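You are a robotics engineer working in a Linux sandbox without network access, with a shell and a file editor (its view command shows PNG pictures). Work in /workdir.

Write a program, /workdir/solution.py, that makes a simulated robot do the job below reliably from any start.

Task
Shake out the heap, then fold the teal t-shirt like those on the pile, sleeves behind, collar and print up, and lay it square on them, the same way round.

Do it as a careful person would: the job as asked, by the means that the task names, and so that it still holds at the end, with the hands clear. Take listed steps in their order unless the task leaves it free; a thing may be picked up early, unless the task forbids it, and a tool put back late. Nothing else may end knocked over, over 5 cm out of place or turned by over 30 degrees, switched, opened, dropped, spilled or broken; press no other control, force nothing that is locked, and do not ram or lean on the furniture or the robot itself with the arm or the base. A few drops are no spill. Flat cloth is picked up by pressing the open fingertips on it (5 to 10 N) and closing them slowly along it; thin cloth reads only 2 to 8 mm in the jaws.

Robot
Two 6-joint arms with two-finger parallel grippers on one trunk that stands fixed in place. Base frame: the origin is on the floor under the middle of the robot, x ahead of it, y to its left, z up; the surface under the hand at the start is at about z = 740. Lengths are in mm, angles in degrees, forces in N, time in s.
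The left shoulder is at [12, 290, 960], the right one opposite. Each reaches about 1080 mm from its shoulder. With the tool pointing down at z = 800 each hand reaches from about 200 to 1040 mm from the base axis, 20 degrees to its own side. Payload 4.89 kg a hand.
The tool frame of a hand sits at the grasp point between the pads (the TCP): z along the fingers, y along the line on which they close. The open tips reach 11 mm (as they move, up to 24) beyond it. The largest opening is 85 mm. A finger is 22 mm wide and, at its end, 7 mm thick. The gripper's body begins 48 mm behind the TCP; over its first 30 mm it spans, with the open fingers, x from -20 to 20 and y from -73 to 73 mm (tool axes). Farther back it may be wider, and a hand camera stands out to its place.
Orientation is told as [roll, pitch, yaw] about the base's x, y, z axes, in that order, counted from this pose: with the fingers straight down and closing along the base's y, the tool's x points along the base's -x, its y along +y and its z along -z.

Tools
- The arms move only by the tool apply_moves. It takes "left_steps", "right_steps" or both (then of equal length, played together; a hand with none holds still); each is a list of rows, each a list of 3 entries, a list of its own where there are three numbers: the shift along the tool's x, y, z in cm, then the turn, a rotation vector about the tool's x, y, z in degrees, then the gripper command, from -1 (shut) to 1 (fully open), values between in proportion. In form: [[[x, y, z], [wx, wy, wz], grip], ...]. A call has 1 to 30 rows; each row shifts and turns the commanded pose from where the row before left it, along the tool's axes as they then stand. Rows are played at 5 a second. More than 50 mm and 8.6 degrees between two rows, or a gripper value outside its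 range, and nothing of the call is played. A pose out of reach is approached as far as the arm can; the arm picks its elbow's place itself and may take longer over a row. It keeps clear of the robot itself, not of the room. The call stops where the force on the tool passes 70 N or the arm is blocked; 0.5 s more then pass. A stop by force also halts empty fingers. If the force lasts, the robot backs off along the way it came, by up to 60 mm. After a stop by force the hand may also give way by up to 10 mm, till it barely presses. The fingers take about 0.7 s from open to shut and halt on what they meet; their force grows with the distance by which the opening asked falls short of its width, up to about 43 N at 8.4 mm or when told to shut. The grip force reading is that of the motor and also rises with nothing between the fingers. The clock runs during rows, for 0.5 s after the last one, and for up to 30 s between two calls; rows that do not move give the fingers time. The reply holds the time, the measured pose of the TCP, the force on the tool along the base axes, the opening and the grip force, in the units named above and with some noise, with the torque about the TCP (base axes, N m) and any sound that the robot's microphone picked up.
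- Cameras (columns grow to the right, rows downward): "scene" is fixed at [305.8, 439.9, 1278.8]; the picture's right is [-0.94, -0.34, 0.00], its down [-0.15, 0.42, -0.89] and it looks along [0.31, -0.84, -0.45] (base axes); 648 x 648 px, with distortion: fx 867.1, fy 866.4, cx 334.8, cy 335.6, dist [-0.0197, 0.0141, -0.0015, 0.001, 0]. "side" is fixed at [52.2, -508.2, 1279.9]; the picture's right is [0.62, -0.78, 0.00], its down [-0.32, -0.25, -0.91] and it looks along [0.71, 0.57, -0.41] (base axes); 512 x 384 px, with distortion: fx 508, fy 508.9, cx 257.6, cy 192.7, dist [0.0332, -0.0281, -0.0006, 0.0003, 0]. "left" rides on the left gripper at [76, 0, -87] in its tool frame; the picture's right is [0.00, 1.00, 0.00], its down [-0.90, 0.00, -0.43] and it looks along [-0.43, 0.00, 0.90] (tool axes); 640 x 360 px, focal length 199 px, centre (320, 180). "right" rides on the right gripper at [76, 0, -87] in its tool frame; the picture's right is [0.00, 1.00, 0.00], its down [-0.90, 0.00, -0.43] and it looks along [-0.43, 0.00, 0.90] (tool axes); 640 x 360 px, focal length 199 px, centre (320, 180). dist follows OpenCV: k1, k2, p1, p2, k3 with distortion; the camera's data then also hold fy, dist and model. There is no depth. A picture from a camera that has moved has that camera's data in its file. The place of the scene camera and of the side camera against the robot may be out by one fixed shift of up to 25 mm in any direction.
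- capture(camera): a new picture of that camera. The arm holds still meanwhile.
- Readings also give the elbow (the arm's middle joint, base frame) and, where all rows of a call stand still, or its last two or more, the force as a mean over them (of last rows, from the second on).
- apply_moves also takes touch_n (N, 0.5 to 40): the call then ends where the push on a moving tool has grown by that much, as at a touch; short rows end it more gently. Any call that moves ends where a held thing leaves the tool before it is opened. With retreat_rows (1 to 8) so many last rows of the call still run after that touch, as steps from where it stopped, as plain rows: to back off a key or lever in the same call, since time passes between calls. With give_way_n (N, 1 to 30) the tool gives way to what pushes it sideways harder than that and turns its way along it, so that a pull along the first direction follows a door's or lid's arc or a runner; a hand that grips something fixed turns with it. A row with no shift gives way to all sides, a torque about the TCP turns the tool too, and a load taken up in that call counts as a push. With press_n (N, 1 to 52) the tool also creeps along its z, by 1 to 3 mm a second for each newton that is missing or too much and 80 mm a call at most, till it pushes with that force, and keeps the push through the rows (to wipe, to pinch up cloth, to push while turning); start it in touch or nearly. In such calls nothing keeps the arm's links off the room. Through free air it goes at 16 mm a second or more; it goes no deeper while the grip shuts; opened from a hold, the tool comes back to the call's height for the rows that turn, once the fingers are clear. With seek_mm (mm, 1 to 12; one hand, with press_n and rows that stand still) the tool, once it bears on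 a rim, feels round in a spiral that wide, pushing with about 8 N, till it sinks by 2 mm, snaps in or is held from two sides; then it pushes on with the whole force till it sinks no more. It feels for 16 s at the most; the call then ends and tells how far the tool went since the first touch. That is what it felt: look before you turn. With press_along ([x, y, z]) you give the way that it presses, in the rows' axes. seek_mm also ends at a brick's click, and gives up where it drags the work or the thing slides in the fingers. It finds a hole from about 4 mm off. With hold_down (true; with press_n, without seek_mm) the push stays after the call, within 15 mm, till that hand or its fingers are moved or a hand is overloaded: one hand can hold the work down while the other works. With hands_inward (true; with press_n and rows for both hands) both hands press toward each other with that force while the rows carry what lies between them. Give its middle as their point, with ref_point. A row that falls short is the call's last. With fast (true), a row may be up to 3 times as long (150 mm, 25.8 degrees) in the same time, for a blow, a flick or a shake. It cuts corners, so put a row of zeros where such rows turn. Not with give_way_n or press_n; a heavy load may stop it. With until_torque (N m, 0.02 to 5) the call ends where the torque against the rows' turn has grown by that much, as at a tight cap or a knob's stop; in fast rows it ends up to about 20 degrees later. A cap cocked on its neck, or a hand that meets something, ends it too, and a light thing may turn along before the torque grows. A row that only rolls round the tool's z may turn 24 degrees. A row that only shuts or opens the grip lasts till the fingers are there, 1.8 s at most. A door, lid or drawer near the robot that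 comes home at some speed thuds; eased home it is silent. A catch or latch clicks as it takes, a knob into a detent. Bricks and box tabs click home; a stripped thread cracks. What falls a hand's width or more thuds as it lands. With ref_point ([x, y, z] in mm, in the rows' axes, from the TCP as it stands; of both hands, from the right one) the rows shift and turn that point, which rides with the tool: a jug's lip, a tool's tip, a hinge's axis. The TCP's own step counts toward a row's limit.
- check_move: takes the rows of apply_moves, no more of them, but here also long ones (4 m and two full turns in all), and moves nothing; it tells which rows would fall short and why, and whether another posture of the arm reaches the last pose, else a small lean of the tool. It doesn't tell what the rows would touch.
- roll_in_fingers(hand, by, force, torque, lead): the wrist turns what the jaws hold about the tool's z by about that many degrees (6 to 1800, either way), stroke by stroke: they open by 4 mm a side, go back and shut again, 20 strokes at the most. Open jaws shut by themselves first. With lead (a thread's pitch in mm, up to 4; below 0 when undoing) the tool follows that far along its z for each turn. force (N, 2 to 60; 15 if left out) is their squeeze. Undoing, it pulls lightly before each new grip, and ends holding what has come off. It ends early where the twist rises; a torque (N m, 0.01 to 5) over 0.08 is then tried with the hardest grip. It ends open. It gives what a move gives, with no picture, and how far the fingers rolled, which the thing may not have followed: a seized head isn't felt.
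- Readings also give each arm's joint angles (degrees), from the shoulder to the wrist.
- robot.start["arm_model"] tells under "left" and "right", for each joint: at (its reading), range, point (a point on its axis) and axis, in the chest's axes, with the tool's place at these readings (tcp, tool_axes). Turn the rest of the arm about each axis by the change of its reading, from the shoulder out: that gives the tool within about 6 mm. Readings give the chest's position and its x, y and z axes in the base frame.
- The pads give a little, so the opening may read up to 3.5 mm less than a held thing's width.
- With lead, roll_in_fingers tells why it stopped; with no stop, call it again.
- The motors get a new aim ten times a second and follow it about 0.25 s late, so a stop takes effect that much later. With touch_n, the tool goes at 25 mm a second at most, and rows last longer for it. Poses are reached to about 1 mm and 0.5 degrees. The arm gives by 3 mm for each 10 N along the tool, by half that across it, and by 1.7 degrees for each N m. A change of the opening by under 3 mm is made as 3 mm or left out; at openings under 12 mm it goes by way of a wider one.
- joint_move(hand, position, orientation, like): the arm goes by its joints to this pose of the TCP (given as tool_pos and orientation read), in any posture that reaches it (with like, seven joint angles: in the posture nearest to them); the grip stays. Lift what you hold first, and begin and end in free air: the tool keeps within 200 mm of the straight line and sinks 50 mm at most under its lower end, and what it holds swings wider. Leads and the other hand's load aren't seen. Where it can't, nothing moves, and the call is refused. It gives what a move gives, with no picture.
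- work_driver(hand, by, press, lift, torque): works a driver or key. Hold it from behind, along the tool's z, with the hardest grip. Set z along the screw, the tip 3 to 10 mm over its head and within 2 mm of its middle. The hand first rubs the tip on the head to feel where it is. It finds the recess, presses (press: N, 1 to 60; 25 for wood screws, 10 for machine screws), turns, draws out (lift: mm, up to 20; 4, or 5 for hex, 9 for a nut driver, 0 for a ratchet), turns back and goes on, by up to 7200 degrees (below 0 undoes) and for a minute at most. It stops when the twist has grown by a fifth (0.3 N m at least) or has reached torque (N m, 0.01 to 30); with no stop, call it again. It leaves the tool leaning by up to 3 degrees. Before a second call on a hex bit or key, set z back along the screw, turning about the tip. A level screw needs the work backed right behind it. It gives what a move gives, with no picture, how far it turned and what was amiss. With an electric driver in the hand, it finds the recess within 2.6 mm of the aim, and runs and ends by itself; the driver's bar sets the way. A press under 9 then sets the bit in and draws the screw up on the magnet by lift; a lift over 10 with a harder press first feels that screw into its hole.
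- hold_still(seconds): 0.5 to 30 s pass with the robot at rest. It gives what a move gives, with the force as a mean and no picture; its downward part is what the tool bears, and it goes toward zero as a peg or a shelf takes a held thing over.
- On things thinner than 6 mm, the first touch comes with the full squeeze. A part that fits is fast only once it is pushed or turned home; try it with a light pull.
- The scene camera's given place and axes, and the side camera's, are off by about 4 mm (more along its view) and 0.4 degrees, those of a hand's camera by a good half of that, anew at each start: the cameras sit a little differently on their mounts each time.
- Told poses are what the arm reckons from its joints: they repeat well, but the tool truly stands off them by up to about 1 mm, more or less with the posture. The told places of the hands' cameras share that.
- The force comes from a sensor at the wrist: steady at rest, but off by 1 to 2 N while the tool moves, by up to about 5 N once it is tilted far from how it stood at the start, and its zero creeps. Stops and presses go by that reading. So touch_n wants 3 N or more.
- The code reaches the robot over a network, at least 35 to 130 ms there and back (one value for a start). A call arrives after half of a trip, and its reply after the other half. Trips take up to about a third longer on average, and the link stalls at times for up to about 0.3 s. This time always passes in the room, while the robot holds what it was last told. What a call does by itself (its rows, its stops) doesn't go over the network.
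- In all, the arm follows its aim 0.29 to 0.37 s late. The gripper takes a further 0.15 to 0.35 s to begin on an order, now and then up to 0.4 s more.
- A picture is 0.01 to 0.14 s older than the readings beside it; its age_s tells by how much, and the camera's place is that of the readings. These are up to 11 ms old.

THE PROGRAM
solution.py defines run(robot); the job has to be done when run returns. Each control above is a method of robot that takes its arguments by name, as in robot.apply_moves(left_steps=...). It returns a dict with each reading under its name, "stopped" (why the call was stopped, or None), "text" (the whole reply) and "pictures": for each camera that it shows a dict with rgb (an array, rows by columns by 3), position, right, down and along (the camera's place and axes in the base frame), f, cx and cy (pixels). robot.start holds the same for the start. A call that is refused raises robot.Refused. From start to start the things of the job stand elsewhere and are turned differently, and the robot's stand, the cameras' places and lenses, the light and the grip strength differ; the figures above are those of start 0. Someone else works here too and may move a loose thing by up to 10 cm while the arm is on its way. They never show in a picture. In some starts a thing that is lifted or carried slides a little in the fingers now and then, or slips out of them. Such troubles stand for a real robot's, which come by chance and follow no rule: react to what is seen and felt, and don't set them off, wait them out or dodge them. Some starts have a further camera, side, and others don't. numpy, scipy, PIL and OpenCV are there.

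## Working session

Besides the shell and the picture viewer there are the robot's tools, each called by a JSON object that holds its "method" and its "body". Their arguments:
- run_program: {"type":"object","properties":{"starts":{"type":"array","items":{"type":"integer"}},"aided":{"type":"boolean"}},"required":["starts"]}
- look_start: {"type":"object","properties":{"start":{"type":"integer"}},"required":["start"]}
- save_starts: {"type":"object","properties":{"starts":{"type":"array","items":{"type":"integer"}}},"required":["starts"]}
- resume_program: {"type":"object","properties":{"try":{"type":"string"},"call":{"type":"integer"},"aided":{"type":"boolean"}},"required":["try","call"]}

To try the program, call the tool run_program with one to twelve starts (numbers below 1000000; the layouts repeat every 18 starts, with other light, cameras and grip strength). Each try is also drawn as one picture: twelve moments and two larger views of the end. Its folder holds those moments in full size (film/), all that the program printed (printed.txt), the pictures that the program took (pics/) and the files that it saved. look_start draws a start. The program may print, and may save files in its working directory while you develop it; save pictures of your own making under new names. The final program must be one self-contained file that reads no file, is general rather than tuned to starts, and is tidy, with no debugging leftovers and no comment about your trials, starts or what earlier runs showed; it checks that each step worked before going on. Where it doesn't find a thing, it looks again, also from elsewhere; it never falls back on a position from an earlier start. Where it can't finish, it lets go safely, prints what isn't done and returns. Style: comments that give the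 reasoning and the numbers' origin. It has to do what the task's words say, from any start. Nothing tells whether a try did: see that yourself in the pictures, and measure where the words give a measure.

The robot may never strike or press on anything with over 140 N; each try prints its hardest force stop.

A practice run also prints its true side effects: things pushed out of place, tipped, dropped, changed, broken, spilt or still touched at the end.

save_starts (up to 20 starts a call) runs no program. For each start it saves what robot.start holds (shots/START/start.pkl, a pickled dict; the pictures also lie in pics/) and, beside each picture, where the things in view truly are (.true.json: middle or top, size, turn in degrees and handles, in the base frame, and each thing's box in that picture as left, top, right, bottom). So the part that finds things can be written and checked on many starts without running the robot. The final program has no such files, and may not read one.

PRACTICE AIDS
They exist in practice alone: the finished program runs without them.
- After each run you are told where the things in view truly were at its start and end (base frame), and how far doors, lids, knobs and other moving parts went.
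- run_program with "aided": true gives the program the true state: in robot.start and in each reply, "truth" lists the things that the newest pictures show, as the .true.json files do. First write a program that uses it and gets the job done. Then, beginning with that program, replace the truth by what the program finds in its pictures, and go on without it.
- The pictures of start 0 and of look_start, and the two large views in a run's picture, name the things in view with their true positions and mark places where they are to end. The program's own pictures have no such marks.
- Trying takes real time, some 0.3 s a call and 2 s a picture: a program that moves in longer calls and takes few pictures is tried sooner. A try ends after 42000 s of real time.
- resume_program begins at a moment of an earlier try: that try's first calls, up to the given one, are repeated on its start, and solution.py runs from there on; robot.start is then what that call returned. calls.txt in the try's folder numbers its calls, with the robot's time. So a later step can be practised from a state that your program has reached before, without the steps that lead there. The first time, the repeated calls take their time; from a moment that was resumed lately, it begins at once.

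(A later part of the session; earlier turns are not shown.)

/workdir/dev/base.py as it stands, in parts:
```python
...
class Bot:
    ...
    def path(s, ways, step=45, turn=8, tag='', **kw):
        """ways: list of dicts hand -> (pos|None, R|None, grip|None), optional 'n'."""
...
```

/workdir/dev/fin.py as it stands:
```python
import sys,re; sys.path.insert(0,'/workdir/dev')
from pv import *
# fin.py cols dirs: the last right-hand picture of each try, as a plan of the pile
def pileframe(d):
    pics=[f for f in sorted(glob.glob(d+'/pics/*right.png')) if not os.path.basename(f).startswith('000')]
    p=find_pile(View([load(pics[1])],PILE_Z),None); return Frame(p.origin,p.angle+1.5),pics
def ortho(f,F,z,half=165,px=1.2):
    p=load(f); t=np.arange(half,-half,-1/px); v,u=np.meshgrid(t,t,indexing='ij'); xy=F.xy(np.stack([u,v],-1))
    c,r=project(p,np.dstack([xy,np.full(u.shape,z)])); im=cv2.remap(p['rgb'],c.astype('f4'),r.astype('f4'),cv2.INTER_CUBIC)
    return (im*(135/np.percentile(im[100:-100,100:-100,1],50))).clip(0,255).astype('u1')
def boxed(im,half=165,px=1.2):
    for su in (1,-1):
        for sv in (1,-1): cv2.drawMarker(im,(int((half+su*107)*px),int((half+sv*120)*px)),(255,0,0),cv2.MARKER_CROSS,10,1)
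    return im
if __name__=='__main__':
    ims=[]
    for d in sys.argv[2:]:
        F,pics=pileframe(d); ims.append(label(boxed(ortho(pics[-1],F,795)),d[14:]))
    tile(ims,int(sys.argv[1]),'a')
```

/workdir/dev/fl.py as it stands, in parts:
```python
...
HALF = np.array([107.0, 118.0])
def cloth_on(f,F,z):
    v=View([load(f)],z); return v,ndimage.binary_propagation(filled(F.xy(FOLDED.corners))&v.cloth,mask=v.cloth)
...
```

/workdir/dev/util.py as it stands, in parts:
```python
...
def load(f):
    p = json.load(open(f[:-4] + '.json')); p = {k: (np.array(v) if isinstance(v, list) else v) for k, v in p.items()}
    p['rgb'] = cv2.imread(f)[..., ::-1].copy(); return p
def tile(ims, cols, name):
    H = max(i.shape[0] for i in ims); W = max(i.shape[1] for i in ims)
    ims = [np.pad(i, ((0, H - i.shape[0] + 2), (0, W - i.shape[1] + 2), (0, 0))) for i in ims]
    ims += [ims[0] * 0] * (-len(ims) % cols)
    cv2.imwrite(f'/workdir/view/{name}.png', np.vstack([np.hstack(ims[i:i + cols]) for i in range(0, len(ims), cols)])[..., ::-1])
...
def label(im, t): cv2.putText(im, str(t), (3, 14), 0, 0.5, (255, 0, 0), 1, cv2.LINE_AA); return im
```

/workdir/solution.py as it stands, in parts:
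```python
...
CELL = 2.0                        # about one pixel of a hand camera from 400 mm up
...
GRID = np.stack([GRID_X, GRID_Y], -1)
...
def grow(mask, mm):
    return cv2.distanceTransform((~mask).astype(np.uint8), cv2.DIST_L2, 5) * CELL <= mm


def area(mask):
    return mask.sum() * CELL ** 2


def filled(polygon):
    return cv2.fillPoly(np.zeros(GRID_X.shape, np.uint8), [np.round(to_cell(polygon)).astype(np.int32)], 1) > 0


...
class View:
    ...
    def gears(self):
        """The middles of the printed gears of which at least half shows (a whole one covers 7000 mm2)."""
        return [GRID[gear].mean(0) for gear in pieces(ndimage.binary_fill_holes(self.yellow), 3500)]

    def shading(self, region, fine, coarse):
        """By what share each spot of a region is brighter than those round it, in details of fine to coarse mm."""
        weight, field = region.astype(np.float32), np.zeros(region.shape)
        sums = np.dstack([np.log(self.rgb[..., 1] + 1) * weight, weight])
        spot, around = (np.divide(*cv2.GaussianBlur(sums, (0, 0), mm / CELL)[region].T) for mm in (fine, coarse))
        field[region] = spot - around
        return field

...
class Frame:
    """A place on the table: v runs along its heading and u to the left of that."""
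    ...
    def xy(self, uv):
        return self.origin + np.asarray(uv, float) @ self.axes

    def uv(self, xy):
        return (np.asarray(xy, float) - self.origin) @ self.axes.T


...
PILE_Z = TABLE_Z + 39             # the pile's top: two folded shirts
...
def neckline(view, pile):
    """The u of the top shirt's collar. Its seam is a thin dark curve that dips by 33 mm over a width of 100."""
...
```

```bash
cd /workdir && sed -n 330,375p solution.py; cat > dev/tight.py <<'E'
from fl import *
import pickle
rows=[]
for d in sys.argv[2:]:
    try: pile,pics=pileframe(d)
    except Exception as e: print(d,e); continue
    over=[]
    for f in pics:
        p=json.load(open(f[:-4]+'.json')); n=int(os.path.basename(f)[:3])
        if n>12 and np.linalg.norm(p['position'][:2]-pile.origin)<160 and 1160<p['position'][2]<1230 and p['along'][2]<-.9 and abs(p['right'][1])>.99: over.append((n,f))
    bare=None
    for n,f in over:
        view,cloth=cloth_on(f,pile,PILE_Z+20); g=view.gears()
        if not g: continue
        gear=min(g,key=lambda xy:np.linalg.norm(xy-pile.origin)); gu=pile.uv(gear)
        if area(cloth)<41000 and gu[1]<-36: bare=cloth; continue
        if bare is None: continue
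        outside=pile.uv(GRID[cloth&~grow(bare,3)])
        so=[np.max(abs(outside[:,0]-k*gu[0])-HALF[0],initial=0) for k in (0,.5,.75,1)]
        G=Frame(gear,pile.angle)
        chest=filled(G.xy([(85,-60),(85,65),(-85,65),(-85,-60)])); plain=chest&~grow(~view.teal,8)
        sh=view.shading(plain,3,12)[plain]
        yl=view.yellow&~grow(~view.yellow,5)&chest; ysh=view.shading(yl,2,12)[yl]
        beyond=(cv2.distanceTransform((~bare).astype('u1'),cv2.DIST_L2,5)*CELL)[cloth&(abs(pile.uv(GRID)[...,1])<70)].max()
        r=dict(name=d[14:]+':'+str(n),last=f==pics[-1],so=so,cr=sh.std(),dark=-np.percentile(sh,1),y=ysh.std(),beyond=beyond,neck=neckline(view,pile),gu=gu,im=ortho(f,pile,795,150,.75))
        rows.append(r)
        print(f"{r['name']:9s}{'*' if r['last'] else ' '} gear u {gu[0]:4.0f} neck {r['neck']:4.0f} out(0,.5,.75,1) {np.round(so)} beyond {beyond:3.0f} crease {100*r['cr']:.1f} dark {100*r['dark']:.1f} yellow {100*r['y']:.1f}",flush=True)
pickle.dump(rows,open(sys.argv[1],'wb'))
E
(python3 dev/tight.py /tmp/t1.pkl runs/032_start* runs/033_start* > /tmp/t1.txt &
python3 dev/tight.py /tmp/t2.pkl runs/034_start* runs/035_start* > /tmp/t2.txt; wait); cat /tmp/t1.txt /tmp/t2.txt
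cat > dev/tight2.py <<'E'
from fl import *
import pickle
R=pickle.load(open('/tmp/t1.pkl','rb'))+pickle.load(open('/tmp/t2.pkl','rb'))
tile([label(r['im'].copy(),f"{r['name']} o{r['so'][3]:.0f} b{r['beyond']:.0f} d{100*r['dark']:.0f} y{100*r['y']:.1f}") for r in R],8,'a')
E
python3 dev/tight2.py
```

```text
    fits = [Fit(view.cloth & (np.linalg.norm(GRID - gear, axis=-1) < 230), FOLDED, anchor=(GEAR, gear))
            for gear in view.gears() if last is None or np.linalg.norm(gear - last.xy(GEAR)) < 170]
    return max((fit for fit in fits if fit.share() > 0.5), key=Fit.share, default=None)


def neckline(view, pile):
    """The u of the top shirt's collar. Its seam is a thin dark curve that dips by 33 mm over a width of 100."""
    shade = view.shading(~grow(~view.teal, 4), 1.5, 6)
    u = np.arange(-50, 51, 4.0)
    places = np.mgrid[-60:61:2, 30:100:2].reshape(2, -1).T
    seams = sample(shade, pile.xy(places[:, None] + np.stack([u, 33 * (u / 50) ** 2], -1)))
    # The seam is some 5 % darker than the cloth beside it, and a deep shadow must not count for more.
    return places[np.argmin(np.clip(seams, -0.05, 0.05).sum(1)), 0]


def near_edge(view, pile):
    """The x of the table's near edge, found in the 500 mm to the left of the pile.

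    Should the colours mislead, the pile bounds it: that lies wholly on the table, and near this edge.
    """
    top = cv2.morphologyEx((view.grey | grow(view.cloth, 20)).astype(np.uint8), cv2.MORPH_OPEN, disc(10)) > 0
    column, row = to_cell(pile.origin).astype(int)
    edge = np.median([GRID_X[row + np.argmin(top[row:, c]), c] for c in range(column - 250, column, 4)])
    return float(np.clip(edge, pile.origin[0] - 260, pile.origin[0] - 150))


# ---------------------------------------------------------------------------------------------------------------
# Moving: poses of the fingertips become rows for apply_moves.

HANDS = ('left', 'right')
SIDE = {'left': 1.0, 'right': -1.0}
DOWN = np.diag([-1.0, 1.0, -1.0])     # the tool's axes at orientation [0, 0, 0]
TIP = 24.0                            # the shut fingertips reach so far beyond the TCP
SHUT, OPEN = 0.0, 85.0
KEEP = np.nan
UPRIGHT = (0.0, 0.0)


class Trouble(Exception):
    """A step has not worked; the job can be begun again."""


class Lost(Exception):
    """A thing can't be found from anywhere; the job can't go on."""


199:102  * gear u    5 neck   10 out(0,.5,.75,1) [0. 0. 0. 0.] beyond   8 crease 2.1 dark 5.0 yellow 1.2
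200:103  * gear u   14 neck   10 out(0,.5,.75,1) [0. 0. 4. 7.] beyond  10 crease 2.1 dark 7.2 yellow 0.4
202:102  * gear u   15 neck   10 out(0,.5,.75,1) [ 4. 11. 15. 18.] beyond  14 crease 1.6 dark 4.3 yellow 1.9
203:103  * gear u   11 neck    2 out(0,.5,.75,1) [ 6.  6.  9. 12.] beyond  16 crease 1.7 dark 3.9 yellow 0.1
205:101  * gear u    3 neck    8 out(0,.5,.75,1) [0. 2. 2. 3.] beyond  12 crease 1.8 dark 6.2 yellow 0.1
206:361  * gear u    2 neck    0 out(0,.5,.75,1) [7. 6. 5. 5.] beyond  19 crease 4.0 dark 15.1 yellow 1.4
208:101  * gear u   13 neck   24 out(0,.5,.75,1) [8. 1. 4. 8.] beyond  18 crease 3.0 dark 11.2 yellow 2.1
210:103  * gear u   -0 neck   -8 out(0,.5,.75,1) [6. 6. 6. 6.] beyond  18 crease 1.7 dark 3.8 yellow 1.6
212:103  * gear u    4 neck    8 out(0,.5,.75,1) [0. 0. 0. 0.] beyond  12 crease 2.9 dark 10.5 yellow 2.0
213:101  * gear u    5 neck    6 out(0,.5,.75,1) [0. 0. 0. 1.] beyond   9 crease 2.5 dark 5.7 yellow 1.7
214:102  * gear u   11 neck    2 out(0,.5,.75,1) [0. 3. 6. 9.] beyond  11 crease 2.1 dark 5.2 yellow 0.6
215:101  * gear u   -0 neck   -8 out(0,.5,.75,1) [3. 3. 3. 3.] beyond  16 crease 1.5 dark 3.7 yellow 1.4
216:103  * gear u    3 neck    4 out(0,.5,.75,1) [0. 0. 0. 0.] beyond  10 crease 2.0 dark 6.4 yellow 0.8
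219:104  * gear u   10 neck   14 out(0,.5,.75,1) [3. 0. 0. 0.] beyond  14 crease 1.9 dark 4.6 yellow 1.6
220:103  * gear u   15 neck   12 out(0,.5,.75,1) [ 9. 12. 15. 19.] beyond  18 crease 3.5 dark 6.3 yellow 3.6
221:101  * gear u    9 neck   -2 out(0,.5,.75,1) [ 5.  9. 11. 13.] beyond  18 crease 3.0 dark 10.6 yellow 1.2
222:102  * gear u   -0 neck  -16 out(0,.5,.75,1) [4. 4. 4. 4.] beyond  16 crease 1.8 dark 4.8 yellow 1.7
224:102  * gear u    6 neck    8 out(0,.5,.75,1) [8. 5. 4. 2.] beyond  20 crease 1.8 dark 4.2 yellow 1.5
225:103  * gear u   -6 neck  -18 out(0,.5,.75,1) [2. 0. 0. 1.] beyond  15 crease 2.0 dark 5.5 yellow 0.8
226:103  * gear u   -7 neck  -14 out(0,.5,.75,1) [ 3.  6.  8. 10.] beyond  14 crease 2.9 dark 7.9 yellow 1.9
227:104  * gear u   13 neck   14 out(0,.5,.75,1) [ 8.  4.  7. 10.] beyond  16 crease 2.5 dark 5.5 yellow 2.3
229:100  * gear u    8 neck    2 out(0,.5,.75,1) [3. 0. 0. 0.] beyond  12 crease 1.7 dark 4.1 yellow 0.5
231:133  * gear u    0 neck    0 out(0,.5,.75,1) [0. 0. 0. 0.] beyond  10 crease 2.2 dark 6.1 yellow 2.0
233:106  * gear u    4 neck   -8 out(0,.5,.75,1) [5. 7. 8. 9.] beyond  17 crease 2.3 dark 6.6 yellow 0.7
234:115  * gear u   11 neck   20 out(0,.5,.75,1) [10.  4.  1.  0.] beyond  18 crease 2.4 dark 7.2 yellow 2.9
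235:103  * gear u   -0 neck   -2 out(0,.5,.75,1) [2. 2. 2. 2.] beyond  15 crease 2.9 dark 7.8 yellow 2.1
236:102  * gear u   13 neck   12 out(0,.5,.75,1) [0. 0. 0. 3.] beyond   4 crease 1.7 dark 4.4 yellow 2.0
238:103  * gear u   -1 neck   -2 out(0,.5,.75,1) [0. 0. 0. 0.] beyond  10 crease 1.7 dark 4.7 yellow 0.9
240:100  * gear u   -1 neck    0 out(0,.5,.75,1) [3. 3. 2. 2.] beyond  16 crease 2.3 dark 5.3 yellow 1.8
241:102  * gear u    8 neck   14 out(0,.5,.75,1) [1. 0. 0. 0.] beyond  14 crease 3.3 dark 11.1 yellow 1.5
242:102  * gear u    6 neck    0 out(0,.5,.75,1) [0. 0. 0. 0.] beyond   6 crease 1.6 dark 5.1 yellow 0.7
243:101  * gear u    5 neck    2 out(0,.5,.75,1) [0. 0. 0. 0.] beyond   3 crease 2.4 dark 6.0 yellow 2.3
244:102  * gear u    3 neck   -6 out(0,.5,.75,1) [0. 0. 0. 1.] beyond  10 crease 2.9 dark 10.5 yellow 0.7
246:101  * gear u   -0 neck   -2 out(0,.5,.75,1) [0. 0. 0. 0.] beyond   8 crease 2.5 dark 6.0 yellow 2.9
250:104  * gear u   14 neck   14 out(0,.5,.75,1) [3. 2. 6. 9.] beyond  11 crease 1.5 dark 3.7 yellow 2.1
251:101  * gear u   -7 neck   -6 out(0,.5,.75,1) [0. 0. 0. 0.] beyond   8 crease 2.7 dark 7.2 yellow 1.3
237:100  * gear u   10 neck   18 out(0,.5,.75,1) [0. 0. 1. 4.] beyond   6 crease 1.6 dark 3.5 yellow 1.3
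239:102  * gear u    9 neck    6 out(0,.5,.75,1) [0. 0. 0. 3.] beyond  12 crease 3.2 dark 8.0 yellow 2.1
245:222  * gear u   12 neck    4 out(0,.5,.75,1) [ 7. 13. 16. 19.] beyond  20 crease 1.7 dark 4.5 yellow 1.4
247:102    gear u    1 neck    2 out(0,.5,.75,1) [28. 28. 28. 27.] beyond  37 crease 1.9 dark 5.8 yellow 1.9
247:113    gear u    2 neck    4 out(0,.5,.75,1) [31. 30. 30. 30.] beyond  40 crease 2.2 dark 6.8 yellow 1.5
247:362  * gear u   -6 neck  -14 out(0,.5,.75,1) [4. 6. 8. 9.] beyond  12 crease 2.3 dark 6.6 yellow 1.6
248:102  * gear u   -5 neck  -12 out(0,.5,.75,1) [2. 0. 0. 0.] beyond  13 crease 1.5 dark 4.7 yellow 2.8
249:102  * gear u    3 neck   10 out(0,.5,.75,1) [0. 0. 0. 0.] beyond  11 crease 1.6 dark 4.0 yellow 2.3
```

View /workdir/view/a.png

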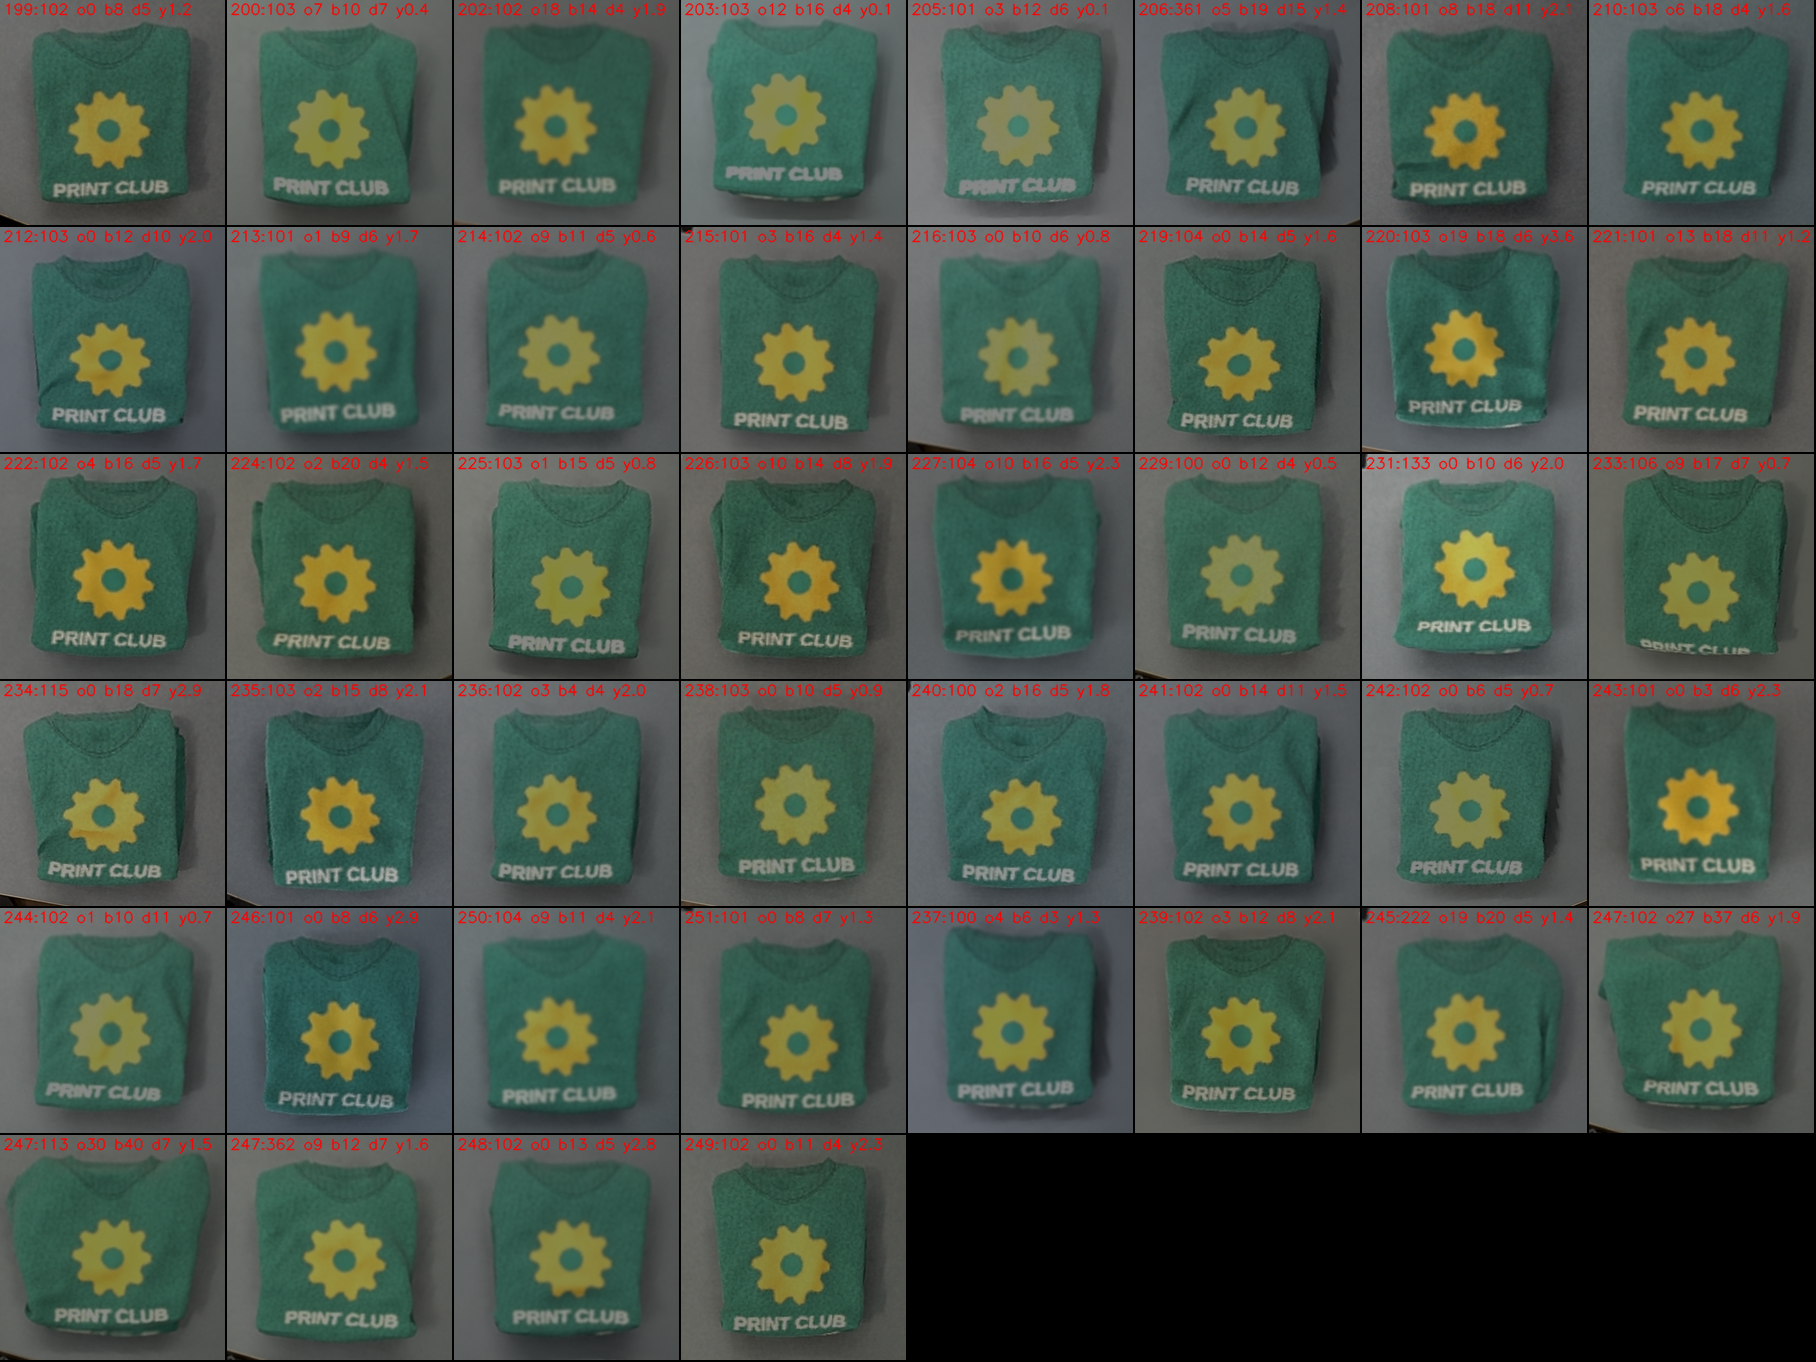

